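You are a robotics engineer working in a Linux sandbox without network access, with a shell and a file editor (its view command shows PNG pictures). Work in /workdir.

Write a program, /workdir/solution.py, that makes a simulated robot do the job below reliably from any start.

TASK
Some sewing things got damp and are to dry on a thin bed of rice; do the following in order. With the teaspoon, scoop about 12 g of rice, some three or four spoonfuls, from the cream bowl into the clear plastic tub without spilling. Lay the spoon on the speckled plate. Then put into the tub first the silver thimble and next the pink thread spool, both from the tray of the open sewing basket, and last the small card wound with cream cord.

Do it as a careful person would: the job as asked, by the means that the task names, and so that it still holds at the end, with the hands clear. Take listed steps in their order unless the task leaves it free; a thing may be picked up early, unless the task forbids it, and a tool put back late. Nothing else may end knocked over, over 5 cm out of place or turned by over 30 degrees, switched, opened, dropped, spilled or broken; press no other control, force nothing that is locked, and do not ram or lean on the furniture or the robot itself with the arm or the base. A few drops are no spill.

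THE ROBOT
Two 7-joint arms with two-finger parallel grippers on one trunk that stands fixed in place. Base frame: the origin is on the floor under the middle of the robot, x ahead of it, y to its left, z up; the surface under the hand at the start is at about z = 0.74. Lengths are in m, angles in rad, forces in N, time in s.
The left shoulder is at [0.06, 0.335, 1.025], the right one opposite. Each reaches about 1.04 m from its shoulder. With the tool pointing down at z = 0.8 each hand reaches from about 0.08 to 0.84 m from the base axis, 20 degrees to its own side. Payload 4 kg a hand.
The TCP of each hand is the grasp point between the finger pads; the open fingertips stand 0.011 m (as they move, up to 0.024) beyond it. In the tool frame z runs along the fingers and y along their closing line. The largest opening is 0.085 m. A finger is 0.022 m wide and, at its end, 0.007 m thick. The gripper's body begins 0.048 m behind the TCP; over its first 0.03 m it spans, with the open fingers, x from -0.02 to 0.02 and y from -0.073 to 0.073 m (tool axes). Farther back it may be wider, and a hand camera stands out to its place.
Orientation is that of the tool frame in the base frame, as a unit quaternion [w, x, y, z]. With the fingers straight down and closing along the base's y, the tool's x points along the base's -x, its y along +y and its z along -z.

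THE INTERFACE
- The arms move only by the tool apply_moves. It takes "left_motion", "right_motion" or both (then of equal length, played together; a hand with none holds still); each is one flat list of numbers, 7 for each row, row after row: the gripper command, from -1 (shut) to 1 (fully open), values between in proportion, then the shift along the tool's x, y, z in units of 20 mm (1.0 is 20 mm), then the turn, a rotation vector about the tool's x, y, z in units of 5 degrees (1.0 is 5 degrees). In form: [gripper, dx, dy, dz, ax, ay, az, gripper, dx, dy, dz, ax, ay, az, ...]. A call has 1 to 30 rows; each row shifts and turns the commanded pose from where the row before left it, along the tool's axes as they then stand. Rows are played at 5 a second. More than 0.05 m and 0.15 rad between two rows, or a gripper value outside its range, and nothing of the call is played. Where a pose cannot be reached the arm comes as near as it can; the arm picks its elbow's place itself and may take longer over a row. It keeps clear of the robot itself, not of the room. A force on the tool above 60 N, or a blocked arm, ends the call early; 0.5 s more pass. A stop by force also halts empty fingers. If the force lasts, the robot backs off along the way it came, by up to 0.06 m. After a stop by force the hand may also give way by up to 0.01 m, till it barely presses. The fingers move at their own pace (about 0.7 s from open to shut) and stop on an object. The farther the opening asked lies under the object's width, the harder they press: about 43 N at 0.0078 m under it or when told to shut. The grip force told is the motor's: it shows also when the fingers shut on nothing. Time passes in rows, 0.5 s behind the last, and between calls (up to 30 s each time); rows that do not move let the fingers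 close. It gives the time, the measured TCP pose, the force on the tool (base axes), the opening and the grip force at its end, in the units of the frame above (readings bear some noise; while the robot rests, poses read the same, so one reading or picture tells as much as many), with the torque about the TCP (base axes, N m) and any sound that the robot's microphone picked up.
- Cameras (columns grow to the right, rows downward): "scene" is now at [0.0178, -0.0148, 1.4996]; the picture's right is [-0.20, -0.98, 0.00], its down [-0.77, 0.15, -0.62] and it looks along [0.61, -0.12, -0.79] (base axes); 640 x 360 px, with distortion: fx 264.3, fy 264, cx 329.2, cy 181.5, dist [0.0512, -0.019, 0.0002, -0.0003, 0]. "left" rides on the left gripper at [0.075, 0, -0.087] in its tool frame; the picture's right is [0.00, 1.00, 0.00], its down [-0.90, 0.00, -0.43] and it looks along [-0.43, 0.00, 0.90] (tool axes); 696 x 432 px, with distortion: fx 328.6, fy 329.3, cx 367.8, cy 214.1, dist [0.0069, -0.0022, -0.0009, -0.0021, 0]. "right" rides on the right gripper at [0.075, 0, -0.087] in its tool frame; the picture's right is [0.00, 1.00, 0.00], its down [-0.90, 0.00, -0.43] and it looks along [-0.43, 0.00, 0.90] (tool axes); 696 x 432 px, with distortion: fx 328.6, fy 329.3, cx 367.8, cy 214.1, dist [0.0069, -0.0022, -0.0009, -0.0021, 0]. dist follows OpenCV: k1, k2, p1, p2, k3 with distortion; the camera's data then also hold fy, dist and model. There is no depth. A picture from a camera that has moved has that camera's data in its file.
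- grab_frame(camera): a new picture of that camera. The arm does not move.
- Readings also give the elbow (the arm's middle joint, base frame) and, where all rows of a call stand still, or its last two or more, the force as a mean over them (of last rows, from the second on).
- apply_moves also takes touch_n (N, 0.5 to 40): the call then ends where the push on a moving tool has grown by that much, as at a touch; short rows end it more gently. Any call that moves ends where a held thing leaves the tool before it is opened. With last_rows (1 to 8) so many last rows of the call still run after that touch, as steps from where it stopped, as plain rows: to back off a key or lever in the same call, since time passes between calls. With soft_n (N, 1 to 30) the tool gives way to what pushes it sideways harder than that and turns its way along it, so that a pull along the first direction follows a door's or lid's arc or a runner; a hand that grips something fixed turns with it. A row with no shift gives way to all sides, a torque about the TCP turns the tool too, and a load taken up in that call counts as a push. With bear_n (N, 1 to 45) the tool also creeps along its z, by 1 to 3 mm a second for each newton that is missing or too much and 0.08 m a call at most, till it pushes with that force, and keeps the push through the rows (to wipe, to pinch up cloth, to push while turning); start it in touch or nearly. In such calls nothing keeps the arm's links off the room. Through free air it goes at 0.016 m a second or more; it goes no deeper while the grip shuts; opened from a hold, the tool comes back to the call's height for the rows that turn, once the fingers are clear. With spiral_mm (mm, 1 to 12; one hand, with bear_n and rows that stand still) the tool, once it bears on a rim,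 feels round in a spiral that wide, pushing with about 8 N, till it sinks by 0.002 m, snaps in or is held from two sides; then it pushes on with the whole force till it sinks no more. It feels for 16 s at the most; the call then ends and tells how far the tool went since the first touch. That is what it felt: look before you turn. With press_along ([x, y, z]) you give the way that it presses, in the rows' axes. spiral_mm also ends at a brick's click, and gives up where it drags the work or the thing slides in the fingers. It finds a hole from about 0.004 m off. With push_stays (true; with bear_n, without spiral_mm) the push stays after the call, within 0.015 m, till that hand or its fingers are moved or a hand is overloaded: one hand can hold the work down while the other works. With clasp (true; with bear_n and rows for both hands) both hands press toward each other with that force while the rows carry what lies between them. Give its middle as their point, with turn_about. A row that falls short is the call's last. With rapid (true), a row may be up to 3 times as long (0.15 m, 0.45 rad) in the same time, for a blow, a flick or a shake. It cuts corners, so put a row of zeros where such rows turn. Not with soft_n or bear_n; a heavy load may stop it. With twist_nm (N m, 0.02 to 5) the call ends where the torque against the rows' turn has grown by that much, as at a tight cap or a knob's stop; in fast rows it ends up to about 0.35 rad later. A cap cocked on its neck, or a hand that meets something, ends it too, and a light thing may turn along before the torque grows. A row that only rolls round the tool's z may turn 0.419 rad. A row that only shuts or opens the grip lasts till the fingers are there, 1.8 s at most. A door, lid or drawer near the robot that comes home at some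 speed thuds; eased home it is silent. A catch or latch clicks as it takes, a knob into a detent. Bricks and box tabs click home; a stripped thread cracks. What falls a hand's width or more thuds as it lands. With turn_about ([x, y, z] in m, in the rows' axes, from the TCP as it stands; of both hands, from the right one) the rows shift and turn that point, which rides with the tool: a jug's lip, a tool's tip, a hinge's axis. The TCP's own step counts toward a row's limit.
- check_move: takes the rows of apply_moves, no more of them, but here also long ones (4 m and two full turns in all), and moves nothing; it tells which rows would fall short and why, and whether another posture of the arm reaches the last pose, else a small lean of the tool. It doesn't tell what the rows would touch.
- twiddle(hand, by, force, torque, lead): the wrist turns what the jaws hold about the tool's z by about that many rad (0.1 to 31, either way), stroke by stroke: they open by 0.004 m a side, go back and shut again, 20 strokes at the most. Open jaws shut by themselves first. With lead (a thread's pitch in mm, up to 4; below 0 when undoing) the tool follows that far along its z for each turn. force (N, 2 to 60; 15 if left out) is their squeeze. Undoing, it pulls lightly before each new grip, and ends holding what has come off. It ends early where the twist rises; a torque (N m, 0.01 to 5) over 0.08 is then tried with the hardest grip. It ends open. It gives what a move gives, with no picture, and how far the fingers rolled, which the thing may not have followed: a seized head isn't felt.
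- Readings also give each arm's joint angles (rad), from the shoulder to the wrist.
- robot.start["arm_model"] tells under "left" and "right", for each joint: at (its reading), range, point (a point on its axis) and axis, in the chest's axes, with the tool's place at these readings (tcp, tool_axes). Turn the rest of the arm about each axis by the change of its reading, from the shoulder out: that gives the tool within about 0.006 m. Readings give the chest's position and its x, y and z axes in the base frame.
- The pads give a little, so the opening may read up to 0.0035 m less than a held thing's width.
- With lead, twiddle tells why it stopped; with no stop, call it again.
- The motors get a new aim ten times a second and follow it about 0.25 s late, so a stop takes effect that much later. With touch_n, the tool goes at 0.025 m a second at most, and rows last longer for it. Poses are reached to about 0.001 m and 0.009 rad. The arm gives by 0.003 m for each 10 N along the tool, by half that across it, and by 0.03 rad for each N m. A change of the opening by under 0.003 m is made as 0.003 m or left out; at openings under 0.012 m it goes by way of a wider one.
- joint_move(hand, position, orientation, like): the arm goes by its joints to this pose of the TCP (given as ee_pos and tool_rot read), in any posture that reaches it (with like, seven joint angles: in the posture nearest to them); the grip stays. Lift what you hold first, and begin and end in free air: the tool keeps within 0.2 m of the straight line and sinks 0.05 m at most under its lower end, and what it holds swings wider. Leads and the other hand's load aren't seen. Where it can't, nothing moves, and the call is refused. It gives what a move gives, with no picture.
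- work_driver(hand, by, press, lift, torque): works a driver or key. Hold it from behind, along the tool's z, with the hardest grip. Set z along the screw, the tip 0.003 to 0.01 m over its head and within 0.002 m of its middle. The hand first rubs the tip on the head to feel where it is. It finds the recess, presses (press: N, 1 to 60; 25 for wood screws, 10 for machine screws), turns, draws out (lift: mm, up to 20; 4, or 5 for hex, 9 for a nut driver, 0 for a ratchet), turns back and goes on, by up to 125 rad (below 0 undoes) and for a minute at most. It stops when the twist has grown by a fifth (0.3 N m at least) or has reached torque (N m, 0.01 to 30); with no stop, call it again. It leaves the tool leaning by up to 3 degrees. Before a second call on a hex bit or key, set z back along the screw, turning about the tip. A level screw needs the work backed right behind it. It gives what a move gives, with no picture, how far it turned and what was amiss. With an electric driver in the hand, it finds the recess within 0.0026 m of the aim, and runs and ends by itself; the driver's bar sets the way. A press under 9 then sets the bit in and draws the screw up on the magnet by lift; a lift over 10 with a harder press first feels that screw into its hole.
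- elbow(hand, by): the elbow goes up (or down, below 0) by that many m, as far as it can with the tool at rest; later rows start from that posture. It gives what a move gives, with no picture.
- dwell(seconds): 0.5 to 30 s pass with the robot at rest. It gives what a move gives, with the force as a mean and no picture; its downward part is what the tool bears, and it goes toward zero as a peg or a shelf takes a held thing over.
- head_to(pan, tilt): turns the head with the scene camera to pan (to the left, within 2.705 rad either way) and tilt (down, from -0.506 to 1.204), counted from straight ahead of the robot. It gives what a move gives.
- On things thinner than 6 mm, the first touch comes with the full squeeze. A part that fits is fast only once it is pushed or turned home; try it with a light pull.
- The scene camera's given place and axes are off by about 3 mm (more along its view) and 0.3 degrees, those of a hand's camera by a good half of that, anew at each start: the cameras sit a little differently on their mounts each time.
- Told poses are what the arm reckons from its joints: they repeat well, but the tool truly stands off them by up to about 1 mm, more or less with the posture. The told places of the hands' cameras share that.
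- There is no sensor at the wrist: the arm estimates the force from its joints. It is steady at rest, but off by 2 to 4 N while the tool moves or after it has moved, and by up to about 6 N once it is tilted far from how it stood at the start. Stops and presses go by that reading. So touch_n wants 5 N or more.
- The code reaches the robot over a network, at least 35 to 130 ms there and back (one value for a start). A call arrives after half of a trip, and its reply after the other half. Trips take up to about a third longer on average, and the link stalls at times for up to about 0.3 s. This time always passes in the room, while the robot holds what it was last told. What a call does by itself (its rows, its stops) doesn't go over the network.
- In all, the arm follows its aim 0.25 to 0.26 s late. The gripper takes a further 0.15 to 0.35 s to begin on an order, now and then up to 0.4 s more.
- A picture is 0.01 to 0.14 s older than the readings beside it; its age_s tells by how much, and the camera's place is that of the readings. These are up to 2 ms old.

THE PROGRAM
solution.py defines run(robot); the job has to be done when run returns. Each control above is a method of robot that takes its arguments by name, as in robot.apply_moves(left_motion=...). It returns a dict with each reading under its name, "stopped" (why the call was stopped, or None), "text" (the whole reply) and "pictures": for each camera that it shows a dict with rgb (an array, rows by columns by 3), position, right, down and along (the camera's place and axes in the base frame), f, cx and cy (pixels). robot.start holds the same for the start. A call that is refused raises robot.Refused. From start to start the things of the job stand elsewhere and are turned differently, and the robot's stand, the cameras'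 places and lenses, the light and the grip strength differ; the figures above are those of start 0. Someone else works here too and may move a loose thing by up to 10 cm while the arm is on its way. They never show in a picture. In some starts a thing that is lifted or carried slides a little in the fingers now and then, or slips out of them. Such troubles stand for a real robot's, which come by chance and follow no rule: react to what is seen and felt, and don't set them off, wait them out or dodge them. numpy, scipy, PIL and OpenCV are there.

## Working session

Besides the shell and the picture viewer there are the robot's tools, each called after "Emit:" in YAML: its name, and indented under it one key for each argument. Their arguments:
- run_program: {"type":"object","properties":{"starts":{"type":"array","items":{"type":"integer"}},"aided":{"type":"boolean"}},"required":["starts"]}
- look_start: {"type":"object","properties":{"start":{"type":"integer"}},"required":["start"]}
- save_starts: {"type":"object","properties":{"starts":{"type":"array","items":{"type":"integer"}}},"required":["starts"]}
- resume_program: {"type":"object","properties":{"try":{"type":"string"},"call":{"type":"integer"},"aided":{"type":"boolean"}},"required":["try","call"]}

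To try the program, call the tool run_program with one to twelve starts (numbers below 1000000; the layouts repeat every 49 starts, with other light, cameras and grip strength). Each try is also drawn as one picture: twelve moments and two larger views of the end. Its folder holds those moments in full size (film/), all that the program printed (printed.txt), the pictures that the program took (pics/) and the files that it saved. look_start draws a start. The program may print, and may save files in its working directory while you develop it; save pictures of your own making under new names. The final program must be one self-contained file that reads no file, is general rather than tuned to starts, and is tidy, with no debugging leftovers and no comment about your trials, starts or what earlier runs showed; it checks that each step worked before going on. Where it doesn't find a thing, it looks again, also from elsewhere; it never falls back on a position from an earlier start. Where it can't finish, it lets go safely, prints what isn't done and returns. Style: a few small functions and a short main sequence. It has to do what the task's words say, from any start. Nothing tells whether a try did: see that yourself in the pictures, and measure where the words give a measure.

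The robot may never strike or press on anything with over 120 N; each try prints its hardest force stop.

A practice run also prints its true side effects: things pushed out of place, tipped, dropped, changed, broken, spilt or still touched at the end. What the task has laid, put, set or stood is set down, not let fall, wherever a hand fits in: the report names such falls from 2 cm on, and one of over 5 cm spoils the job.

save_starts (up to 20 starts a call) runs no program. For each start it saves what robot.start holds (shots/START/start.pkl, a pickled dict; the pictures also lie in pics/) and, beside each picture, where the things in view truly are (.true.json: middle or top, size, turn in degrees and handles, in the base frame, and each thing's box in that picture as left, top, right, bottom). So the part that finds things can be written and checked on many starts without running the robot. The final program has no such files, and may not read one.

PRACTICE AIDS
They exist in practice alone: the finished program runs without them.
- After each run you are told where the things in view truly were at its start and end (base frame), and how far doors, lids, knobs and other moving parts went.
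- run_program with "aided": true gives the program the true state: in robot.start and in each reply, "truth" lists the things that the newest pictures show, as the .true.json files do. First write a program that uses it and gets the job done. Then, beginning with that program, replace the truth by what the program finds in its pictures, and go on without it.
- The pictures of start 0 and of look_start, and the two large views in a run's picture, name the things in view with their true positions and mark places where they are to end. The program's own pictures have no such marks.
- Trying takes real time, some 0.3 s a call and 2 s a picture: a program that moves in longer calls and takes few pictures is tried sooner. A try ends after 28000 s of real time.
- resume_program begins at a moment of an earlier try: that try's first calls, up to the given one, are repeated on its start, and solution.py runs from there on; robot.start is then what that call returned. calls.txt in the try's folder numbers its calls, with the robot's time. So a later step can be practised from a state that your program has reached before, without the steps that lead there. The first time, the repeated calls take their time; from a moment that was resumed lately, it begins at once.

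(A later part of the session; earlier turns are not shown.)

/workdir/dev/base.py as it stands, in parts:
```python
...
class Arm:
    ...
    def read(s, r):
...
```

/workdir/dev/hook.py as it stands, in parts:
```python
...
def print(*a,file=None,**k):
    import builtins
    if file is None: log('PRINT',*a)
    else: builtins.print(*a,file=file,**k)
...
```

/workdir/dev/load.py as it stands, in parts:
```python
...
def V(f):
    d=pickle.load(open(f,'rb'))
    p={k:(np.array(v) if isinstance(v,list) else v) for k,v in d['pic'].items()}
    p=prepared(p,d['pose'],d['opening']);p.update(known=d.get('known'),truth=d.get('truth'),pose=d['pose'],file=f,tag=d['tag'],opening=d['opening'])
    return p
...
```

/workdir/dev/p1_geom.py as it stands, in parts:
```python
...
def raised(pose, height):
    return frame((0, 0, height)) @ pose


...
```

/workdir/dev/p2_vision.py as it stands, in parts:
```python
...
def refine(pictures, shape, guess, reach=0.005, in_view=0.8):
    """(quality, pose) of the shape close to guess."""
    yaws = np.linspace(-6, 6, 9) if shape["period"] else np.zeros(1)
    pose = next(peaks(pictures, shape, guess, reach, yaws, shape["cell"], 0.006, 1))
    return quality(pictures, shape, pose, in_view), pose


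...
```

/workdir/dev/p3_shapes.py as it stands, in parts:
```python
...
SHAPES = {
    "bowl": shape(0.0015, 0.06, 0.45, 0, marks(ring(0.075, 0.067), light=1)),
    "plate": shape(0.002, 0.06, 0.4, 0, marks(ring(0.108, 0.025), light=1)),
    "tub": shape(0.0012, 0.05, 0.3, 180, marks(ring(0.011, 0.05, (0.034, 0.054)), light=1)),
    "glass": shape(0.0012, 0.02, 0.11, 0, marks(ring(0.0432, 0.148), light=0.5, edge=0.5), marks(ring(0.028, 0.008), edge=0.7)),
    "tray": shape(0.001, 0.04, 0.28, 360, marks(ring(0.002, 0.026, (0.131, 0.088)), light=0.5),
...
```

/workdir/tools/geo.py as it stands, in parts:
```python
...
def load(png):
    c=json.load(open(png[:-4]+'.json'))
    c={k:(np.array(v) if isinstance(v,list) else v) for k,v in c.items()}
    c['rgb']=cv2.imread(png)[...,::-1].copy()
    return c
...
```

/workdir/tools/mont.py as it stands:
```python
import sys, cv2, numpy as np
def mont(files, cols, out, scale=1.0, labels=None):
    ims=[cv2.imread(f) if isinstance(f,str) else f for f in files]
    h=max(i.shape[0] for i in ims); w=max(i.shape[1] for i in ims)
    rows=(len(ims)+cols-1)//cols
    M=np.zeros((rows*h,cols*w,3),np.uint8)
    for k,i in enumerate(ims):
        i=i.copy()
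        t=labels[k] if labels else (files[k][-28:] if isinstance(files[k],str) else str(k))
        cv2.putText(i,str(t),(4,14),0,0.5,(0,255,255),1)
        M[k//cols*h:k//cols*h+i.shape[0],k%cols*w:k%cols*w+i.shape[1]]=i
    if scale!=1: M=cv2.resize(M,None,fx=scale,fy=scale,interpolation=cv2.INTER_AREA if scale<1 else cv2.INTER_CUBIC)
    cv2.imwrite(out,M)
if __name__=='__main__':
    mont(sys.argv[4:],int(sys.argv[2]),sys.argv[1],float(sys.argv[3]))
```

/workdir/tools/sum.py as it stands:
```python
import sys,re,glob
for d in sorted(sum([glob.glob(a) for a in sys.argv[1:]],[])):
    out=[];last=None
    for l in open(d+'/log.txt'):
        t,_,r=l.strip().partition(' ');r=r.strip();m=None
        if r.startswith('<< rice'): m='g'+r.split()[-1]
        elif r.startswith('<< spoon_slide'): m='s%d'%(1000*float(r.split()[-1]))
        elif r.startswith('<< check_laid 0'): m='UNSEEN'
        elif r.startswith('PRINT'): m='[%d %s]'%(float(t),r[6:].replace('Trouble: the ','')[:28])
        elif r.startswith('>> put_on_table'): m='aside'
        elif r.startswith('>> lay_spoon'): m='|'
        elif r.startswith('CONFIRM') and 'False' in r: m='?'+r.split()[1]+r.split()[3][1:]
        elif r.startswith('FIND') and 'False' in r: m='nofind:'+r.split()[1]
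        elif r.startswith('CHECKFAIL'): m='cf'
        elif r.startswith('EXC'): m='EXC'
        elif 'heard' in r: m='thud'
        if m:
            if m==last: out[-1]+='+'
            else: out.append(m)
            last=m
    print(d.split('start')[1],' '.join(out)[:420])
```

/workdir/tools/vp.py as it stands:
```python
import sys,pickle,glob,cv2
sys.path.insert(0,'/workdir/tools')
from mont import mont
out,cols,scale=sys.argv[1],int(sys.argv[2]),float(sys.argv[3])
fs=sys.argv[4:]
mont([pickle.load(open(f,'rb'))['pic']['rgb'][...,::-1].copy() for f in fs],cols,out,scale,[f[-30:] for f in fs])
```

Emit:
run_program:
  starts: [98,99,102,105,107,109,111,112,113,116]
  aided: true

```text
start 98: the program ran to its end; ended at 1135 s after 909 calls; force stops 0; side effects: notions tub tipped; cereal bowl was pushed out of place; notions tub was pushed out of place; notions tub is still touched; picture: runs/054_start98/film.png
truly, at the start (base frame, m): teaspoon middle [0.359, -0.006, 0.747], turned -86.0 degrees; cereal bowl middle [0.59, -0.2, 0.774], turned 90.0 degrees; notions tub middle [0.77, -0.18, 0.765], turned 90.0 degrees; plate middle [0.38, -0.452, 0.753], turned 84.0 degrees; thread spool middle [0.785, 0.35, 0.825], turned 90.0 degrees; card of piping cord middle [0.432, 0.009, 0.755], turned 17.0 degrees; drinking glass middle [0.405, -0.178, 0.814], turned 90.0 degrees; starch can cap middle [0.498, 0.342, 0.864], turned 100.0 degrees; steam iron middle [0.66, 0.169, 0.863], turned -81.0 degrees; starch can middle [0.498, 0.342, 0.803], turned 100.0 degrees; steam iron cord middle [0.428, 0.272, 0.749]; thread spool middle [0.65, 0.275, 0.825], turned 90.0 degrees; thread spool middle [0.605, 0.362, 0.825], turned 90.0 degrees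; notions tray middle [0.69, 0.319, 0.821], turned 90.0 degrees; steam iron plug middle [0.33, 0.507, 0.875], turned 0.0 degrees; sewing basket middle [0.69, 0.319, 0.784], turned 90.0 degrees
truly, at the end (base frame, m): teaspoon middle [0.378, -0.452, 0.754], turned -89.0 degrees; cereal bowl middle [0.65, -0.238, 0.774], turned 55.0 degrees; notions tub middle [0.825, -0.422, 1.14], turned 91.0 degrees; plate middle [0.38, -0.452, 0.753], turned 84.0 degrees; thimble middle [0.725, 0.375, 0.82], turned 90.0 degrees; thread spool middle [0.785, 0.35, 0.825], turned 90.0 degrees; card of piping cord middle [0.432, 0.009, 0.755], turned 17.0 degrees; sewing basket lid middle [0.69, 0.461, 0.914], turned to 108.0 degrees (shut 0.0, open 108.0); starch can cap middle [0.498, 0.342, 0.864], turned 100.0 degrees; thread spool middle [0.605, 0.362, 0.825], turned 90.0 degrees; thread spool middle [0.65, 0.275, 0.825], turned 90.0 degrees; notions tray middle [0.69, 0.319, 0.821], turned 90.0 degrees; starch can middle [0.498, 0.342, 0.803], turned 100.0 degrees; steam iron middle [0.66, 0.169, 0.863], turned -81.0 degrees; elastic roll middle [0.765, 0.272, 0.824], turned 90.0 degrees; sewing basket middle [0.69, 0.319, 0.784], turned 90.0 degrees
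truly, parts that move: sewing basket lid turns from 0 (shut) to 108 (open) degrees: 108 at the start, 108 to 108 on the way, 108 at the end; steam iron heat dial turns from 0 (shut) to 270 (open) degrees: 0 at the start, 0 to 0 on the way, 0 at the end

start 99: the program ran to its end; ended at 346 s after 215 calls; force stops 0; side effects: notions tub tipped; spilled 13 ml or g; notions tub was pushed out of place; notions tub is still touched; something was spilt; picture: runs/054_start99/film.png
truly, at the start (base frame, m): teaspoon middle [0.446, 0.014, 0.747], turned -23.0 degrees; cereal bowl middle [0.59, -0.15, 0.774], turned 90.0 degrees; notions tub middle [0.77, -0.13, 0.765], turned 90.0 degrees; plate middle [0.564, -0.477, 0.753], turned -80.0 degrees; thread spool middle [0.785, 0.4, 0.825], turned 90.0 degrees; card of piping cord middle [0.427, 0.122, 0.755], turned -167.0 degrees; starch can cap middle [0.498, 0.392, 0.864], turned 100.0 degrees; drinking glass middle [0.405, -0.128, 0.814], turned 90.0 degrees; steam iron middle [0.66, 0.219, 0.863], turned -81.0 degrees; starch can middle [0.498, 0.392, 0.803], turned 100.0 degrees; steam iron cord middle [0.428, 0.322, 0.749]; thread spool middle [0.65, 0.325, 0.825], turned 90.0 degrees; thread spool middle [0.605, 0.412, 0.825], turned 90.0 degrees; steam iron plug middle [0.33, 0.557, 0.875], turned 0.0 degrees; notions tray middle [0.69, 0.369, 0.821], turned 90.0 degrees; sewing basket lid middle [0.69, 0.511, 0.914], turned to 108.0 degrees (shut 0.0, open 108.0)
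truly, at the end (base frame, m): teaspoon middle [0.562, -0.475, 0.754], turned 90.0 degrees; cereal bowl middle [0.59, -0.15, 0.774], turned 90.0 degrees; notions tub middle [0.827, -0.421, 1.145], turned 89.0 degrees; plate middle [0.564, -0.477, 0.753], turned -80.0 degrees; thimble middle [0.725, 0.425, 0.82], turned 90.0 degrees; thread spool middle [0.785, 0.4, 0.825], turned 90.0 degrees; card of piping cord middle [0.427, 0.122, 0.755], turned -167.0 degrees; starch can cap middle [0.498, 0.392, 0.864], turned 100.0 degrees; sewing basket lid middle [0.69, 0.511, 0.914], turned to 108.0 degrees (shut 0.0, open 108.0); thread spool middle [0.65, 0.325, 0.825], turned 90.0 degrees; thread spool middle [0.605, 0.412, 0.825], turned 90.0 degrees; steam iron middle [0.66, 0.219, 0.863], turned -81.0 degrees; notions tray middle [0.69, 0.369, 0.821], turned 90.0 degrees; elastic roll middle [0.765, 0.322, 0.824], turned 90.0 degrees; starch can middle [0.498, 0.392, 0.803], turned 100.0 degrees; sewing basket middle [0.69, 0.369, 0.784], turned 90.0 degrees
truly, parts that move: sewing basket lid turns from 0 (shut) to 108 (open) degrees: 108 at the start, 108 to 108 on the way, 108 at the end; steam iron heat dial turns from 0 (shut) to 270 (open) degrees: 0 at the start, 0 to 0 on the way, 0 at the end

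start 102: the program ran to its end; ended at 244 s after 163 calls; force stops 0; side effects: notions tub tipped; spilled 11 ml or g; notions tub was pushed out of place; notions tub is still touched; something was spilt; picture: runs/054_start102/film.png
truly, at the start (base frame, m): teaspoon middle [0.455, -0.045, 0.747], turned -1.0 degrees; cereal bowl middle [0.59, -0.2, 0.774], turned 90.0 degrees; notions tub middle [0.77, -0.18, 0.765], turned 90.0 degrees; plate middle [0.377, -0.544, 0.753], turned -8.0 degrees; thimble middle [0.725, 0.375, 0.82], turned 90.0 degrees; thread spool middle [0.785, 0.35, 0.825], turned 90.0 degrees; card of piping cord middle [0.499, 0.06, 0.755], turned 105.0 degrees; drinking glass middle [0.405, -0.178, 0.814], turned 90.0 degrees; starch can cap middle [0.498, 0.342, 0.864], turned 100.0 degrees; steam iron middle [0.66, 0.169, 0.863], turned -81.0 degrees; starch can middle [0.498, 0.342, 0.803], turned 100.0 degrees; steam iron cord middle [0.428, 0.272, 0.749]; thread spool middle [0.65, 0.275, 0.825], turned 90.0 degrees; thread spool middle [0.605, 0.362, 0.825], turned 90.0 degrees; steam iron plug middle [0.33, 0.507, 0.875], turned 0.0 degrees; notions tray middle [0.69, 0.319, 0.821], turned 90.0 degrees
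truly, at the end (base frame, m): teaspoon middle [0.373, -0.56, 0.758], turned 90.0 degrees; cereal bowl middle [0.59, -0.2, 0.774], turned 90.0 degrees; notions tub middle [0.815, -0.423, 1.133], turned 90.0 degrees; plate middle [0.377, -0.544, 0.753], turned -8.0 degrees; thimble middle [0.725, 0.375, 0.82], turned 90.0 degrees; thread spool middle [0.785, 0.35, 0.825], turned 90.0 degrees; card of piping cord middle [0.499, 0.06, 0.755], turned 105.0 degrees; sewing basket lid middle [0.69, 0.461, 0.914], turned to 108.0 degrees (shut 0.0, open 108.0); starch can cap middle [0.498, 0.342, 0.864], turned 100.0 degrees; thread spool middle [0.605, 0.362, 0.825], turned 90.0 degrees; thread spool middle [0.65, 0.275, 0.825], turned 90.0 degrees; notions tray middle [0.69, 0.319, 0.821], turned 90.0 degrees; starch can middle [0.498, 0.342, 0.803], turned 100.0 degrees; steam iron middle [0.66, 0.169, 0.863], turned -81.0 degrees; elastic roll middle [0.765, 0.272, 0.824], turned 90.0 degrees; sewing basket middle [0.69, 0.319, 0.784], turned 90.0 degrees
truly, parts that move: sewing basket lid turns from 0 (shut) to 108 (open) degrees: 108 at the start, 108 to 108 on the way, 108 at the end; steam iron heat dial turns from 0 (shut) to 270 (open) degrees: 0 at the start, 0 to 0 on the way, 0 at the end

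start 105: the program ran to its end; ended at 250 s after 154 calls; force stops 0; side effects: notions tub tipped; spilled 14 ml or g; notions tub was pushed out of place; notions tub is still touched; something was spilt; picture: runs/054_start105/film.png
truly, at the start (base frame, m): teaspoon middle [0.337, 0.01, 0.747], turned 60.0 degrees; cereal bowl middle [0.59, -0.15, 0.774], turned 90.0 degrees; notions tub middle [0.77, -0.13, 0.765], turned 90.0 degrees; plate middle [0.373, -0.375, 0.753], turned 19.0 degrees; thimble middle [0.725, 0.425, 0.82], turned 90.0 degrees; card of piping cord middle [0.5, 0.085, 0.755], turned -144.0 degrees; steam iron middle [0.66, 0.218, 0.863], turned -81.0 degrees; starch can cap middle [0.498, 0.392, 0.864], turned 100.0 degrees; thread spool middle [0.65, 0.325, 0.825], turned 90.0 degrees; drinking glass middle [0.405, -0.128, 0.814], turned 90.0 degrees; starch can middle [0.498, 0.392, 0.803], turned 100.0 degrees; thread spool middle [0.605, 0.412, 0.825], turned 90.0 degrees; steam iron cord middle [0.428, 0.322, 0.749]; notions tray middle [0.69, 0.369, 0.821], turned 90.0 degrees; elastic roll middle [0.765, 0.322, 0.824], turned 90.0 degrees; sewing basket middle [0.69, 0.369, 0.784], turned 90.0 degrees
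truly, at the end (base frame, m): teaspoon middle [0.373, -0.372, 0.753], turned 90.0 degrees; cereal bowl middle [0.59, -0.15, 0.774], turned 90.0 degrees; notions tub middle [0.817, -0.417, 1.138], turned 90.0 degrees; plate middle [0.373, -0.375, 0.753], turned 19.0 degrees; thimble middle [0.725, 0.425, 0.82], turned 90.0 degrees; thread spool middle [0.785, 0.4, 0.825], turned 90.0 degrees; card of piping cord middle [0.5, 0.085, 0.755], turned -144.0 degrees; starch can cap middle [0.498, 0.392, 0.864], turned 100.0 degrees; sewing basket lid middle [0.69, 0.51, 0.914], turned to 108.0 degrees (shut 0.0, open 108.0); thread spool middle [0.65, 0.325, 0.825], turned 90.0 degrees; thread spool middle [0.605, 0.412, 0.825], turned 90.0 degrees; steam iron middle [0.66, 0.218, 0.863], turned -81.0 degrees; notions tray middle [0.69, 0.369, 0.821], turned 90.0 degrees; elastic roll middle [0.765, 0.322, 0.824], turned 90.0 degrees; starch can middle [0.498, 0.392, 0.803], turned 100.0 degrees; sewing basket middle [0.69, 0.369, 0.784], turned 90.0 degrees
truly, parts that move: sewing basket lid turns from 0 (shut) to 108 (open) degrees: 108 at the start, 108 to 108 on the way, 108 at the end; steam iron heat dial turns from 0 (shut) to 270 (open) degrees: 0 at the start, 0 to 0 on the way, 0 at the end

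start 107: the program ran to its end; ended at 219 s after 138 calls; force stops 0; side effects: notions tub tipped; spilled 9 ml or g; notions tub was pushed out of place; notions tub is still touched; something was spilt; picture: runs/054_start107/film.png
truly, at the start (base frame, m): teaspoon middle [0.289, -0.041, 0.747], turned -77.0 degrees; cereal bowl middle [0.59, -0.2, 0.774], turned 90.0 degrees; notions tub middle [0.77, -0.18, 0.765], turned 90.0 degrees; plate middle [0.359, -0.496, 0.753], turned 175.0 degrees; thread spool middle [0.785, 0.35, 0.825], turned 90.0 degrees; card of piping cord middle [0.495, 0.018, 0.755], turned 79.0 degrees; drinking glass middle [0.405, -0.178, 0.814], turned 90.0 degrees; starch can cap middle [0.498, 0.342, 0.864], turned 100.0 degrees; steam iron middle [0.66, 0.169, 0.863], turned -81.0 degrees; starch can middle [0.498, 0.342, 0.803], turned 100.0 degrees; steam iron cord middle [0.428, 0.272, 0.749]; thread spool middle [0.65, 0.275, 0.825], turned 90.0 degrees; thread spool middle [0.605, 0.362, 0.825], turned 90.0 degrees; notions tray middle [0.69, 0.319, 0.821], turned 90.0 degrees; steam iron plug middle [0.33, 0.507, 0.875], turned 0.0 degrees; sewing basket middle [0.69, 0.319, 0.784], turned 90.0 degrees
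truly, at the end (base frame, m): teaspoon middle [0.359, -0.502, 0.756], turned 90.0 degrees; cereal bowl middle [0.59, -0.2, 0.774], turned 90.0 degrees; notions tub middle [0.816, -0.419, 1.134], turned 90.0 degrees; plate middle [0.359, -0.496, 0.753], turned 175.0 degrees; thimble middle [0.725, 0.375, 0.82], turned 90.0 degrees; thread spool middle [0.785, 0.35, 0.825], turned 90.0 degrees; card of piping cord middle [0.495, 0.018, 0.755], turned 79.0 degrees; sewing basket lid middle [0.69, 0.461, 0.914], turned to 108.0 degrees (shut 0.0, open 108.0); starch can cap middle [0.498, 0.342, 0.864], turned 100.0 degrees; thread spool middle [0.605, 0.362, 0.825], turned 90.0 degrees; thread spool middle [0.65, 0.275, 0.825], turned 90.0 degrees; notions tray middle [0.69, 0.319, 0.821], turned 90.0 degrees; starch can middle [0.498, 0.342, 0.803], turned 100.0 degrees; steam iron middle [0.66, 0.169, 0.863], turned -81.0 degrees; elastic roll middle [0.765, 0.272, 0.824], turned 90.0 degrees; sewing basket middle [0.69, 0.319, 0.784], turned 90.0 degrees
truly, parts that move: sewing basket lid turns from 0 (shut) to 108 (open) degrees: 108 at the start, 108 to 108 on the way, 108 at the end; steam iron heat dial turns from 0 (shut) to 270 (open) degrees: 0 at the start, 0 to 0 on the way, 0 at the end

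start 109: the program crashed; ended at 303 s after 212 calls; force stops 0; side effects: none; picture: runs/054_start109/film.png
truly, at the start (base frame, m): teaspoon middle [0.33, -0.006, 0.747], turned 61.0 degrees; cereal bowl middle [0.59, -0.2, 0.774], turned 90.0 degrees; notions tub middle [0.77, -0.18, 0.765], turned 90.0 degrees; plate middle [0.357, -0.445, 0.753], turned 106.0 degrees; thimble middle [0.725, 0.375, 0.82], turned 90.0 degrees; thread spool middle [0.785, 0.35, 0.825], turned 90.0 degrees; card of piping cord middle [0.516, -0.046, 0.755], turned -142.0 degrees; drinking glass middle [0.405, -0.178, 0.814], turned 90.0 degrees; starch can cap middle [0.498, 0.342, 0.864], turned 100.0 degrees; steam iron middle [0.66, 0.169, 0.863], turned -81.0 degrees; starch can middle [0.498, 0.342, 0.803], turned 100.0 degrees; steam iron cord middle [0.428, 0.272, 0.749]; thread spool middle [0.65, 0.275, 0.825], turned 90.0 degrees; thread spool middle [0.605, 0.362, 0.825], turned 90.0 degrees; notions tray middle [0.69, 0.319, 0.821], turned 90.0 degrees; steam iron plug middle [0.33, 0.507, 0.875], turned 0.0 degrees
truly, at the end (base frame, m): teaspoon middle [0.37, -0.425, 0.759], turned -120.0 degrees; cereal bowl middle [0.59, -0.2, 0.774], turned 90.0 degrees; notions tub middle [0.77, -0.18, 0.765], turned 90.0 degrees; plate middle [0.357, -0.445, 0.753], turned 106.0 degrees; thimble middle [0.725, 0.375, 0.82], turned 90.0 degrees; thread spool middle [0.785, 0.35, 0.825], turned 90.0 degrees; card of piping cord middle [0.516, -0.046, 0.755], turned -142.0 degrees; sewing basket lid middle [0.69, 0.461, 0.914], turned to 108.0 degrees (shut 0.0, open 108.0); starch can cap middle [0.498, 0.342, 0.864], turned 100.0 degrees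; thread spool middle [0.605, 0.362, 0.825], turned 90.0 degrees; thread spool middle [0.65, 0.275, 0.825], turned 90.0 degrees; notions tray middle [0.69, 0.319, 0.821], turned 90.0 degrees; drinking glass middle [0.405, -0.178, 0.814], turned 90.0 degrees; starch can middle [0.498, 0.342, 0.803], turned 100.0 degrees; steam iron middle [0.66, 0.169, 0.863], turned -81.0 degrees; elastic roll middle [0.765, 0.272, 0.824], turned 90.0 degrees
truly, parts that move: sewing basket lid turns from 0 (shut) to 108 (open) degrees: 108 at the start, 108 to 108 on the way, 108 at the end; steam iron heat dial turns from 0 (shut) to 270 (open) degrees: 0 at the start, 0 to 0 on the way, 0 at the end
Traceback (most recent call last):
  File "solution.py", line 1151, in run
    arm.follow([raised(arm.pose,1.0-arm.pose[2,3])])
    ~~~~~~~~~~^^^^^^^^^^^^^^^^^^^^^^^^^^^^^^^^^^^^^^
  File "solution.py", line 562, in follow
    raise Trouble(f"the {self.side} arm was held up")
<run_path>.Trouble: the right arm was held up

start 111: the program ran to its end; ended at 281 s after 175 calls; force stops 0; side effects: notions tub tipped; spilled 9 ml or g; notions tub was pushed out of place; notions tub is still touched; something was spilt; picture: runs/054_start111/film.png
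truly, at the start (base frame, m): teaspoon middle [0.303, -0.075, 0.747], turned 62.0 degrees; cereal bowl middle [0.59, -0.15, 0.774], turned 90.0 degrees; notions tub middle [0.77, -0.13, 0.765], turned 90.0 degrees; plate middle [0.382, -0.485, 0.753], turned 12.0 degrees; thimble middle [0.725, 0.425, 0.82], turned 90.0 degrees; card of piping cord middle [0.483, 0.052, 0.755], turned -97.0 degrees; drinking glass middle [0.405, -0.128, 0.814], turned 90.0 degrees; steam iron middle [0.66, 0.219, 0.863], turned -81.0 degrees; starch can cap middle [0.498, 0.392, 0.864], turned 100.0 degrees; steam iron cord middle [0.428, 0.322, 0.749]; thread spool middle [0.65, 0.325, 0.825], turned 90.0 degrees; starch can middle [0.498, 0.392, 0.803], turned 100.0 degrees; thread spool middle [0.605, 0.412, 0.825], turned 90.0 degrees; notions tray middle [0.69, 0.369, 0.821], turned 90.0 degrees; sewing pin middle [0.739, 0.152, 0.763], turned -86.0 degrees
truly, at the end (base frame, m): teaspoon middle [0.383, -0.485, 0.754], turned -90.0 degrees; cereal bowl middle [0.59, -0.15, 0.774], turned 90.0 degrees; notions tub middle [0.817, -0.417, 1.134], turned 91.0 degrees; plate middle [0.382, -0.485, 0.753], turned 12.0 degrees; thimble middle [0.725, 0.425, 0.82], turned 90.0 degrees; thread spool middle [0.785, 0.4, 0.825], turned 90.0 degrees; card of piping cord middle [0.483, 0.052, 0.755], turned -97.0 degrees; starch can cap middle [0.498, 0.392, 0.864], turned 100.0 degrees; sewing basket lid middle [0.69, 0.511, 0.914], turned to 108.0 degrees (shut 0.0, open 108.0); thread spool middle [0.65, 0.325, 0.825], turned 90.0 degrees; thread spool middle [0.605, 0.412, 0.825], turned 90.0 degrees; steam iron middle [0.66, 0.219, 0.863], turned -81.0 degrees; notions tray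 middle [0.69, 0.369, 0.821], turned 90.0 degrees; elastic roll middle [0.765, 0.322, 0.824], turned 90.0 degrees; starch can middle [0.498, 0.392, 0.803], turned 100.0 degrees; sewing basket middle [0.69, 0.369, 0.784], turned 90.0 degrees
truly, parts that move: sewing basket lid turns from 0 (shut) to 108 (open) degrees: 108 at the start, 108 to 108 on the way, 108 at the end; steam iron heat dial turns from 0 (shut) to 270 (open) degrees: 0 at the start, 0 to 0 on the way, 0 at the end

start 112: the program ran to its end; ended at 225 s after 140 calls; force stops 0; side effects: notions tub tipped; spilled 12 ml or g; notions tub was pushed out of place; notions tub is still touched; something was spilt; picture: runs/054_start112/film.png
truly, at the start (base frame, m): teaspoon middle [0.372, -0.033, 0.747], turned -151.0 degrees; cereal bowl middle [0.59, -0.2, 0.774], turned 90.0 degrees; notions tub middle [0.77, -0.18, 0.765], turned 90.0 degrees; plate middle [0.38, -0.428, 0.753], turned -3.0 degrees; thimble middle [0.725, 0.375, 0.82], turned 90.0 degrees; thread spool middle [0.785, 0.35, 0.825], turned 90.0 degrees; card of piping cord middle [0.505, -0.004, 0.755], turned -7.0 degrees; drinking glass middle [0.405, -0.178, 0.814], turned 90.0 degrees; starch can cap middle [0.498, 0.342, 0.864], turned 100.0 degrees; steam iron middle [0.66, 0.169, 0.863], turned -81.0 degrees; starch can middle [0.498, 0.342, 0.803], turned 100.0 degrees; steam iron cord middle [0.428, 0.272, 0.749]; thread spool middle [0.65, 0.275, 0.825], turned 90.0 degrees; thread spool middle [0.605, 0.362, 0.825], turned 90.0 degrees; steam iron plug middle [0.33, 0.507, 0.875], turned 0.0 degrees; notions tray middle [0.69, 0.319, 0.821], turned 90.0 degrees
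truly, at the end (base frame, m): teaspoon middle [0.38, -0.427, 0.753], turned 90.0 degrees; cereal bowl middle [0.59, -0.2, 0.774], turned 90.0 degrees; notions tub middle [0.814, -0.421, 1.136], turned 90.0 degrees; plate middle [0.38, -0.428, 0.753], turned -3.0 degrees; thimble middle [0.725, 0.375, 0.82], turned 90.0 degrees; thread spool middle [0.785, 0.35, 0.825], turned 90.0 degrees; card of piping cord middle [0.505, -0.004, 0.755], turned -7.0 degrees; sewing basket lid middle [0.69, 0.461, 0.914], turned to 108.0 degrees (shut 0.0, open 108.0); starch can cap middle [0.498, 0.342, 0.864], turned 100.0 degrees; thread spool middle [0.605, 0.362, 0.825], turned 90.0 degrees; thread spool middle [0.65, 0.275, 0.825], turned 90.0 degrees; notions tray middle [0.69, 0.319, 0.821], turned 90.0 degrees; starch can middle [0.498, 0.342, 0.803], turned 100.0 degrees; steam iron middle [0.66, 0.169, 0.863], turned -81.0 degrees; elastic roll middle [0.765, 0.272, 0.824], turned 90.0 degrees; sewing basket middle [0.69, 0.319, 0.784], turned 90.0 degrees
truly, parts that move: sewing basket lid turns from 0 (shut) to 108 (open) degrees: 108 at the start, 108 to 108 on the way, 108 at the end; steam iron heat dial turns from 0 (shut) to 270 (open) degrees: 0 at the start, 0 to 0 on the way, 0 at the end

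start 113: the program ran to its end; ended at 302 s after 196 calls; force stops 0; side effects: notions tub tipped; spilled 12 ml or g; notions tub was pushed out of place; notions tub is still touched; something was spilt; picture: runs/054_start113/film.png
truly, at the start (base frame, m): teaspoon middle [0.3, -0.023, 0.747], turned -165.0 degrees; cereal bowl middle [0.54, -0.15, 0.774], turned 90.0 degrees; notions tub middle [0.72, -0.13, 0.765], turned 90.0 degrees; plate middle [0.301, -0.427, 0.753], turned 101.0 degrees; thimble middle [0.675, 0.425, 0.82], turned 90.0 degrees; thread spool middle [0.735, 0.4, 0.825], turned 90.0 degrees; card of piping cord middle [0.425, 0.084, 0.755], turned 62.0 degrees; steam iron middle [0.61, 0.219, 0.863], turned -81.0 degrees; thread spool middle [0.6, 0.325, 0.825], turned 90.0 degrees; starch can cap middle [0.448, 0.392, 0.864], turned 100.0 degrees; drinking glass middle [0.355, -0.128, 0.814], turned 90.0 degrees; thread spool middle [0.555, 0.412, 0.825], turned 90.0 degrees; notions tray middle [0.64, 0.369, 0.821], turned 90.0 degrees; starch can middle [0.448, 0.392, 0.803], turned 100.0 degrees; elastic roll middle [0.715, 0.322, 0.824], turned 90.0 degrees; sewing pin middle [0.689, 0.152, 0.763], turned -86.0 degrees
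truly, at the end (base frame, m): teaspoon middle [0.301, -0.431, 0.756], turned 90.0 degrees; cereal bowl middle [0.54, -0.15, 0.774], turned 90.0 degrees; notions tub middle [0.815, -0.422, 1.13], turned 91.0 degrees; plate middle [0.301, -0.427, 0.753], turned 101.0 degrees; thimble middle [0.675, 0.425, 0.82], turned 90.0 degrees; thread spool middle [0.735, 0.4, 0.825], turned 90.0 degrees; card of piping cord middle [0.425, 0.084, 0.755], turned 62.0 degrees; sewing basket lid middle [0.64, 0.511, 0.914], turned to 108.0 degrees (shut 0.0, open 108.0); thread spool middle [0.6, 0.325, 0.825], turned 90.0 degrees; starch can cap middle [0.448, 0.392, 0.864], turned 100.0 degrees; thread spool middle [0.555, 0.412, 0.825], turned 90.0 degrees; notions tray middle [0.64, 0.369, 0.821], turned 90.0 degrees; steam iron middle [0.61, 0.219, 0.863], turned -81.0 degrees; elastic roll middle [0.715, 0.322, 0.824], turned 90.0 degrees; sewing basket middle [0.64, 0.369, 0.784], turned 90.0 degrees; starch can middle [0.448, 0.392, 0.803], turned 100.0 degrees
truly, parts that move: sewing basket lid turns from 0 (shut) to 108 (open) degrees: 108 at the start, 108 to 108 on the way, 108 at the end; steam iron heat dial turns from 0 (shut) to 270 (open) degrees: 0 at the start, 0 to 0 on the way, 0 at the end

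start 116: the program crashed; ended at 344 s after 238 calls; force stops 0; side effects: none; picture: runs/054_start116/film.png
truly, at the start (base frame, m): teaspoon middle [0.331, -0.106, 0.747], turned 179.0 degrees; cereal bowl middle [0.54, -0.2, 0.774], turned 90.0 degrees; notions tub middle [0.72, -0.18, 0.765], turned 90.0 degrees; plate middle [0.35, -0.483, 0.753], turned 167.0 degrees; thimble middle [0.675, 0.375, 0.82], turned 90.0 degrees; thread spool middle [0.735, 0.35, 0.825], turned 90.0 degrees; card of piping cord middle [0.418, -0.006, 0.755], turned 88.0 degrees; steam iron middle [0.61, 0.169, 0.863], turned -81.0 degrees; starch can cap middle [0.448, 0.342, 0.864], turned 100.0 degrees; drinking glass middle [0.355, -0.178, 0.814], turned 90.0 degrees; thread spool middle [0.6, 0.275, 0.825], turned 90.0 degrees; starch can middle [0.448, 0.342, 0.803], turned 100.0 degrees; thread spool middle [0.555, 0.362, 0.825], turned 90.0 degrees; steam iron cord middle [0.378, 0.272, 0.749]; notions tray middle [0.64, 0.319, 0.821], turned 90.0 degrees; elastic roll middle [0.715, 0.272, 0.824], turned 90.0 degrees
truly, at the end (base frame, m): teaspoon middle [0.35, -0.483, 0.754], turned -120.0 degrees; cereal bowl middle [0.54, -0.2, 0.774], turned 90.0 degrees; notions tub middle [0.72, -0.18, 0.765], turned 90.0 degrees; plate middle [0.35, -0.483, 0.753], turned 167.0 degrees; thimble middle [0.675, 0.375, 0.82], turned 90.0 degrees; thread spool middle [0.735, 0.35, 0.825], turned 90.0 degrees; card of piping cord middle [0.418, -0.006, 0.755], turned 88.0 degrees; sewing basket lid middle [0.64, 0.461, 0.914], turned to 108.0 degrees (shut 0.0, open 108.0); starch can cap middle [0.448, 0.342, 0.864], turned 100.0 degrees; thread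 spool middle [0.555, 0.362, 0.825], turned 90.0 degrees; thread spool middle [0.6, 0.275, 0.825], turned 90.0 degrees; notions tray middle [0.64, 0.319, 0.821], turned 90.0 degrees; elastic roll middle [0.715, 0.272, 0.824], turned 90.0 degrees; drinking glass middle [0.355, -0.178, 0.814], turned 90.0 degrees; steam iron middle [0.61, 0.169, 0.863], turned -81.0 degrees; sewing basket middle [0.64, 0.319, 0.784], turned 90.0 degrees
truly, parts that move: sewing basket lid turns from 0 (shut) to 108 (open) degrees: 108 at the start, 108 to 108 on the way, 108 at the end; steam iron heat dial turns from 0 (shut) to 270 (open) degrees: 0 at the start, 0 to 0 on the way, 0 at the end; basket handle turns from -116 (shut) to 116 (open) degrees: 116 at the start, 116 to 116 on the way, 116 at the end
Traceback (most recent call last):
  File "solution.py", line 1151, in run
    arm.follow([raised(arm.pose,1.0-arm.pose[2,3])])
    ~~~~~~~~~~^^^^^^^^^^^^^^^^^^^^^^^^^^^^^^^^^^^^^^
  File "solution.py", line 562, in follow
    raise Trouble(f"the {self.side} arm was held up")
<run_path>.Trouble: the right arm was held up
```

```bash
cd /workdir && python tools/sum.py 'runs/053*' 'runs/054*'; grep -v "^ *[0-9.]*    [lr] " runs/054_start98/log.txt | sed -n '8,70p' | cut -c1-130
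```

```text
119 [87 spoon was missed.] g5.9 s6 g10.9 s7 g12.2 |
139 [85 spoon was missed.] aside cf g5.3 s2 g9.7 s2 g11.2 |
102 [77 spoon was missed.] g6.0 s2 g10.9 s3 g12.5 |
105 aside g6.3 s3 g10.2 s3 g13.1 |
107 g5.4 s2 g9.4 s3 g11.4 |
109 [80 spoon slipped out.] ?spoon.00+ aside [151 spoon slipped out.] g5.6 s5 g11.1 s6 g12.8 |
111 aside ?bowl.42 nofind:bowl g5.5 s4 g7.5 s5 g11.7 |
112 g5.8 s1 g9.7 s1 g11.3 |
113 [86 spoon slipped out.] g6.4 s6 g10.3 s20 aside g12.2 |
116 aside [95 spoon slipped out.] ?spoon.22 ?spoon.23 ?spoon0.08 nofind:spoon g5.0 s20 aside g8.0 s1 g10.3 s2 g12.9 |
98 aside ?bowl0.03 nofind:bowl+++++ [205 bowl is not to be seen.] ?bowl0.01 nofind:bowl+++++ [273 bowl is not to be seen.] ?bowl0.25 nofind:bowl+++++ [341 bowl is not to be seen.] ?bowl0.27 nofind:bowl ?bowl0.24 nofind:bowl ?bowl0.23 ?tub.03 ?tub.18 g0.0 s9 ?bowl0.06 nofind:bowl ?bowl0.16 nofind:bowl+++++ [522 bowl is not to be seen.] g0.0 s18 aside [531 spoon slipped out.] g0.0 s8 nofind:spoon+ ?spoon.06 ?spoon.15 ?spo
99 g6.1 s6 g9.6 s14 aside g9.6 s15 aside g12.4 |
  60.2 FIND tray True 0.65 (-1 1) 0 cpu 3
  60.2 >> pick spoon
  80.0 CONFIRM spoon True 0.45 (4 0) 0
  85.9 >> put_on_table
 100.2 >> look_for spoon
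 102.1 MOVED teaspoon (359 -6 747) -> (648 -431 747) yaw -85.0 tilt 13
 108.0 FIND spoon True 0.39 (3 1) 1 cpu 4
 108.0 >> press_flat
 119.8 CONFIRM spoon True 0.41 (-1 -2) 1
 124.8 >> pick spoon
 127.5 MOVED teaspoon (648 -431 747) -> (647 -431 747) yaw -85.0 tilt 0
 127.5 CONFIRM spoon True 0.36 (-1 -2) -1
 135.2 >> scoop
 138.2 INHAND 26 spoon off (-8 0 -2) tilt 7 vs 0
 138.2 CONFIRM bowl False -0.03 (5 0)
 138.2 >> look_for bowl
 140.9 INHAND 27 spoon off (-8 1 -2) tilt 6 vs 0
 143.4 INHAND 28 spoon off (-8 1 -3) tilt 6 vs 0
 147.1 INHAND 29 spoon off (-8 1 -3) tilt 6 vs 0
 147.1 FIND bowl False (None,) (5 0) cpu 0
 150.7 INHAND 30 spoon off (-13 1 -3) tilt 9 vs 0
 153.2 INHAND 31 spoon off (-17 0 -3) tilt 12 vs 0
 155.7 INHAND 32 spoon off (-17 1 -3) tilt 12 vs 0
 155.7 FIND bowl False (None,) (5 0) cpu 0
 162.0 INHAND 33 spoon off (-17 1 -4) tilt 11 vs 0
 165.2 INHAND 34 spoon off (-17 1 -4) tilt 12 vs 1
 167.9 INHAND 35 spoon off (-17 1 -3) tilt 11 vs 0
 167.9 FIND bowl False (None,) (5 0) cpu 0
 177.0 INHAND 36 spoon off (-21 1 -4) tilt 14 vs 0
 179.5 INHAND 37 spoon off (-21 2 -4) tilt 14 vs 0
 181.9 INHAND 38 spoon off (-21 1 -3) tilt 14 vs 0
 181.9 FIND bowl False (None,) (5 0) cpu 0
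 187.0 INHAND 39 spoon off (-21 0 -3) tilt 14 vs 0
 189.5 INHAND 40 spoon off (-21 1 -3) tilt 14 vs 0
 192.0 INHAND 41 spoon off (-21 1 -3) tilt 14 vs 0
 192.0 FIND bowl False (None,) (5 0) cpu 0
 200.0 INHAND 42 spoon off (-21 1 -3) tilt 14 vs 0
 202.5 INHAND 43 spoon off (-21 1 -4) tilt 14 vs 0
 205.0 INHAND 44 spoon off (-21 1 -4) tilt 14 vs 0
 205.0 FIND bowl False (None,) (5 0) cpu 0
 205.0 PRINT Trouble: the bowl is not to be seen.
 205.0 >> scoop
 208.2 INHAND 45 spoon off (-27 1 -2) tilt 17 vs 0
 208.2 CONFIRM bowl False -0.01 (5 0)
 208.2 >> look_for bowl
 210.9 INHAND 46 spoon off (-28 1 -3) tilt 17 vs 0
 213.4 INHAND 47 spoon off (-27 1 -3) tilt 17 vs 0
 217.1 INHAND 48 spoon off (-27 0 -2) tilt 17 vs 0
 217.1 FIND bowl False (None,) (5 0) cpu 0
 220.5 INHAND 49 spoon off (-27 0 -2) tilt 17 vs 0
 223.0 INHAND 50 spoon off (-27 1 -3) tilt 17 vs 0
 225.5 INHAND 51 spoon off (-27 1 -3) tilt 17 vs 0
 225.5 FIND bowl False (None,) (5 0) cpu 0
 231.8 INHAND 52 spoon off (-27 1 -3) tilt 17 vs 0
 234.3 INHAND 53 spoon off (-27 1 -4) tilt 17 vs 0
 236.7 INHAND 54 spoon off (-28 1 -2) tilt 18 vs 1
 236.7 FIND bowl False (None,) (5 0) cpu 0
 244.8 INHAND 55 spoon off (-27 1 -2) tilt 17 vs 0
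 247.2 INHAND 56 spoon off (-31 1 -2) tilt 19 vs 0
 249.7 INHAND 57 spoon off (-32 0 -1) tilt 19 vs 0
 249.7 FIND bowl False (None,) (5 0) cpu 0
 254.9 INHAND 58 spoon off (-35 1 -1) tilt 20 vs 0
 257.4 INHAND 59 spoon off (-36 0 -1) tilt 20 vs 0
```

```bash
cd /workdir && head -8 <(grep -v "^ *[0-9.]*    [lr] " runs/054_start98/log.txt); python tools/vp.py view/s.png 2 0.9 runs/054_start98/v26_* runs/054_start98/v28_* runs/054_start98/v12_* $(ls runs/054_start111/v*scoop* | head -1)
```

```text
   0.0 >> survey
  60.2 FIND bowl True 0.64 (5 0) cpu 0
  60.2 FIND tub True 0.21 (5 1) -0 cpu 1
  60.2 FIND plate True 0.98 (4 0) cpu 0
  60.2 FIND spoon True 0.47 (3 2) -1 cpu 3
  60.2 FIND card True 0.42 (3 1) 1 cpu 1
  60.2 FIND glass True 0.21 (2 2) cpu 0
  60.2 FIND tray True 0.65 (-1 1) 0 cpu 3
```

View /workdir/view/s.png

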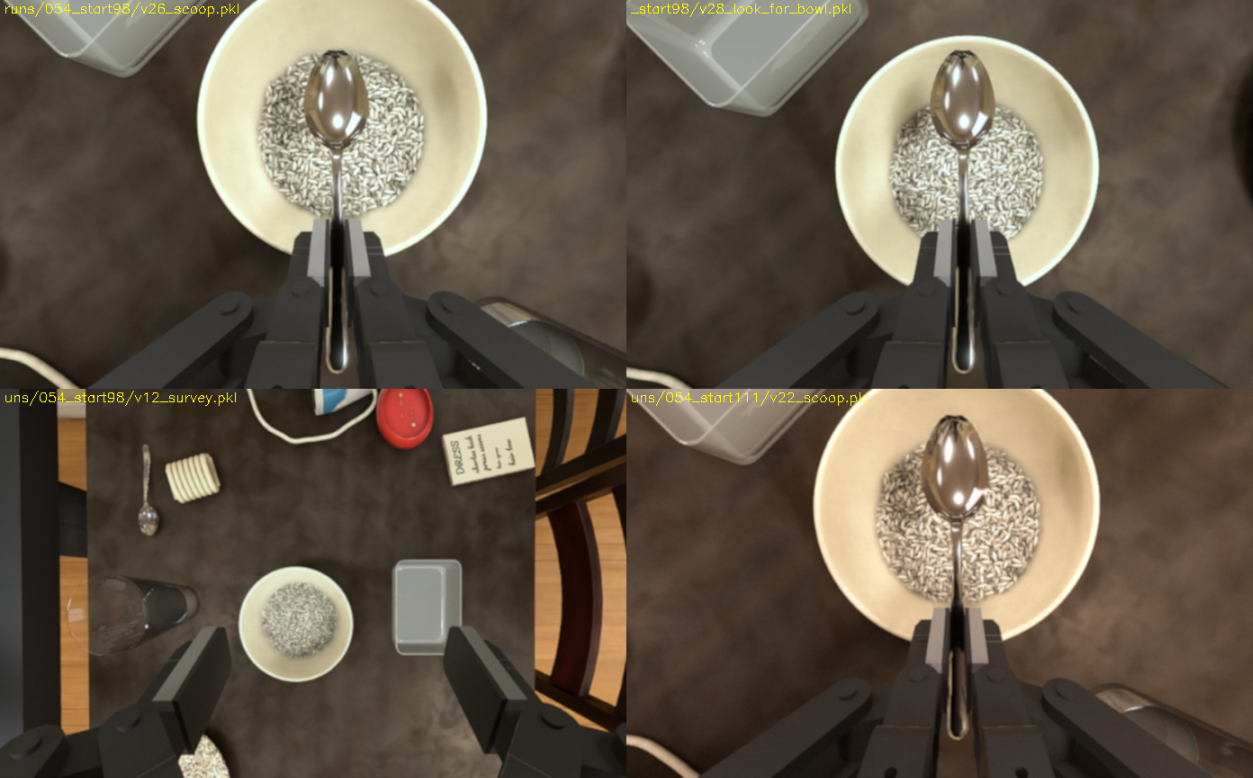

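```bash
cd /workdir && cat > dev/t91.py <<'E'
exec(open('/workdir/dev/load.py').read())
def best_z(p,name,place,zs=np.arange(-10,11,1)/1000):
    q=[refine([p],SHAPES[name],raised(place,z),.008,.4)[0] for z in zs]
    return zs[int(np.argmax(q))],max(q),q[len(zs)//2]
if __name__=='__main__':
  for r in sorted(glob.glob('runs/05[34]*')+glob.glob('runs/041*')+glob.glob('runs/036*')):
    out=[]
    for pat,name in (('scoop','bowl'),('pour_tub','tub'),('look_into_tub','tub')):
        fs=sorted(glob.glob(f'{r}/v*_{pat}.pkl'))
        if not fs: continue
        d=pickle.load(open(fs[0],'rb'));p=V(fs[0])
        z,q,q0=best_z(p,name,d['places'][name]);out.append('%s %+3.0f %.2f/%.2f'%(pat[:5],z*1000,q,q0))
    print(r[5:],' | '.join(out),'f %.0f'%p['f'])
E
OMP_NUM_THREADS=1 python dev/t91.py
```

```text
036_start58 scoop  +5 0.98/0.83 | pour_  +2 0.94/0.63 | look_  +1 0.96/0.89 f 329
036_start60 scoop  +2 0.98/0.98 | pour_  +0 0.94/0.94 | look_  +0 0.97/0.97 f 329
036_start61 scoop  +3 0.98/0.97 | pour_  +1 0.95/0.91 | look_  +3 0.96/0.85 f 329
036_start62 scoop  +0 0.98/0.98 | pour_  -3 0.94/0.87 | look_  -3 0.97/0.95 f 329
036_start63 scoop  -1 0.98/0.97 | pour_  -2 0.94/0.88 | look_  -3 0.96/0.92 f 329
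036_start64 scoop  +6 0.98/0.49 | pour_  +3 0.94/0.69 | look_  +4 0.97/0.91 f 329
036_start65 scoop  +2 0.98/0.93 | pour_  -1 0.94/0.94 | look_  -3 0.96/0.93 f 329
036_start66 scoop  +1 0.98/0.98 | pour_  -1 0.94/0.93 | look_  -1 0.97/0.95 f 329
036_start67 scoop  -1 0.98/0.98 | pour_  -4 0.94/0.89 | look_  -3 0.97/0.92 f 329
036_start68 scoop  -2 0.99/0.98 | pour_  -4 0.94/0.74 | look_  -3 0.97/0.93 f 329
036_start70 scoop  -2 0.98/0.95 | pour_  -6 0.93/0.61 | look_  -4 0.97/0.94 f 329
036_start71 scoop  +2 0.98/0.87 | pour_  +0 0.95/0.95 | look_  +0 0.98/0.98 f 329
041_start81 scoop  -1 0.98/0.98 | pour_  -3 0.94/0.83 | look_  -1 0.97/0.96 f 329
041_start82 scoop  +2 0.97/0.92 | pour_  +1 0.94/0.93 | look_  +0 0.97/0.97 f 329
041_start83 scoop  +0 0.98/0.98 | pour_  -1 0.94/0.92 | look_  +2 0.97/0.97 f 329
041_start84 scoop  +2 0.98/0.96 | pour_  -2 0.93/0.91 | look_  +1 0.96/0.94 f 329
041_start85 scoop  +2 0.99/0.96 | pour_  -2 0.93/0.92 | look_  +0 0.97/0.97 f 329
041_start86 scoop  +1 0.99/0.99 | pour_  -3 0.93/0.90 | look_  -1 0.97/0.96 f 329
041_start87 scoop  +3 0.98/0.97 | pour_  +0 0.94/0.94 | look_  +1 0.96/0.89 f 329
041_start88 scoop  +4 0.98/0.67 | pour_  +2 0.93/0.93 | look_  +1 0.97/0.97 f 329
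041_start89 scoop  +1 0.99/0.98 | pour_  -1 0.95/0.94 | look_  +2 0.96/0.96 f 329
041_start90 scoop  +1 0.98/0.98 | pour_  +0 0.91/0.91 | look_  -1 0.96/0.95 f 329
041_start92 scoop  +4 0.98/0.81 | pour_  +3 0.93/0.91 | look_  +3 0.96/0.85 f 329
041_start93 scoop  +2 0.99/0.98 | pour_  -1 0.94/0.93 | look_  +3 0.96/0.90 f 329
053_start119 scoop  -1 0.98/0.98 | pour_  -4 0.94/0.75 | look_  +0 0.96/0.96 f 329
053_start139 scoop  +0 0.98/0.98 | pour_  -2 0.94/0.88 | look_  -3 0.97/0.97 f 329
054_start102 scoop  +3 0.98/0.95 | pour_  +1 0.93/0.93 | look_  +4 0.95/0.70 f 329
054_start105 scoop  +1 0.98/0.95 | pour_  -1 0.94/0.93 | look_  +1 0.97/0.96 f 329
054_start107 scoop  -2 0.99/0.98 | pour_  -4 0.93/0.87 | look_  -3 0.97/0.90 f 329
054_start109 scoop  +3 0.98/0.77 | pour_  +2 0.93/0.89 | look_  +2 0.97/0.96 f 329
054_start111 scoop  +5 0.99/0.42 | pour_  +3 0.95/0.57 | look_  +5 0.97/0.92 f 329
054_start112 scoop  +3 0.98/0.85 | pour_  -1 0.94/0.91 | look_  +3 0.97/0.93 f 329
054_start113 scoop  -1 0.98/0.97 | pour_  -4 0.91/0.83 | look_  -1 0.97/0.95 f 329
054_start116 scoop  +1 0.98/0.95 | pour_  +0 0.94/0.94 | look_  +0 0.97/0.97 f 329
054_start98 scoop  -9 -0.00/-0.06 | pour_  +5 0.88/0.38 | look_  +7 0.22/0.18 f 329
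054_start99 scoop  +0 0.98/0.98 | pour_  -2 0.93/0.91 | look_  +0 0.97/0.97 f 329
```

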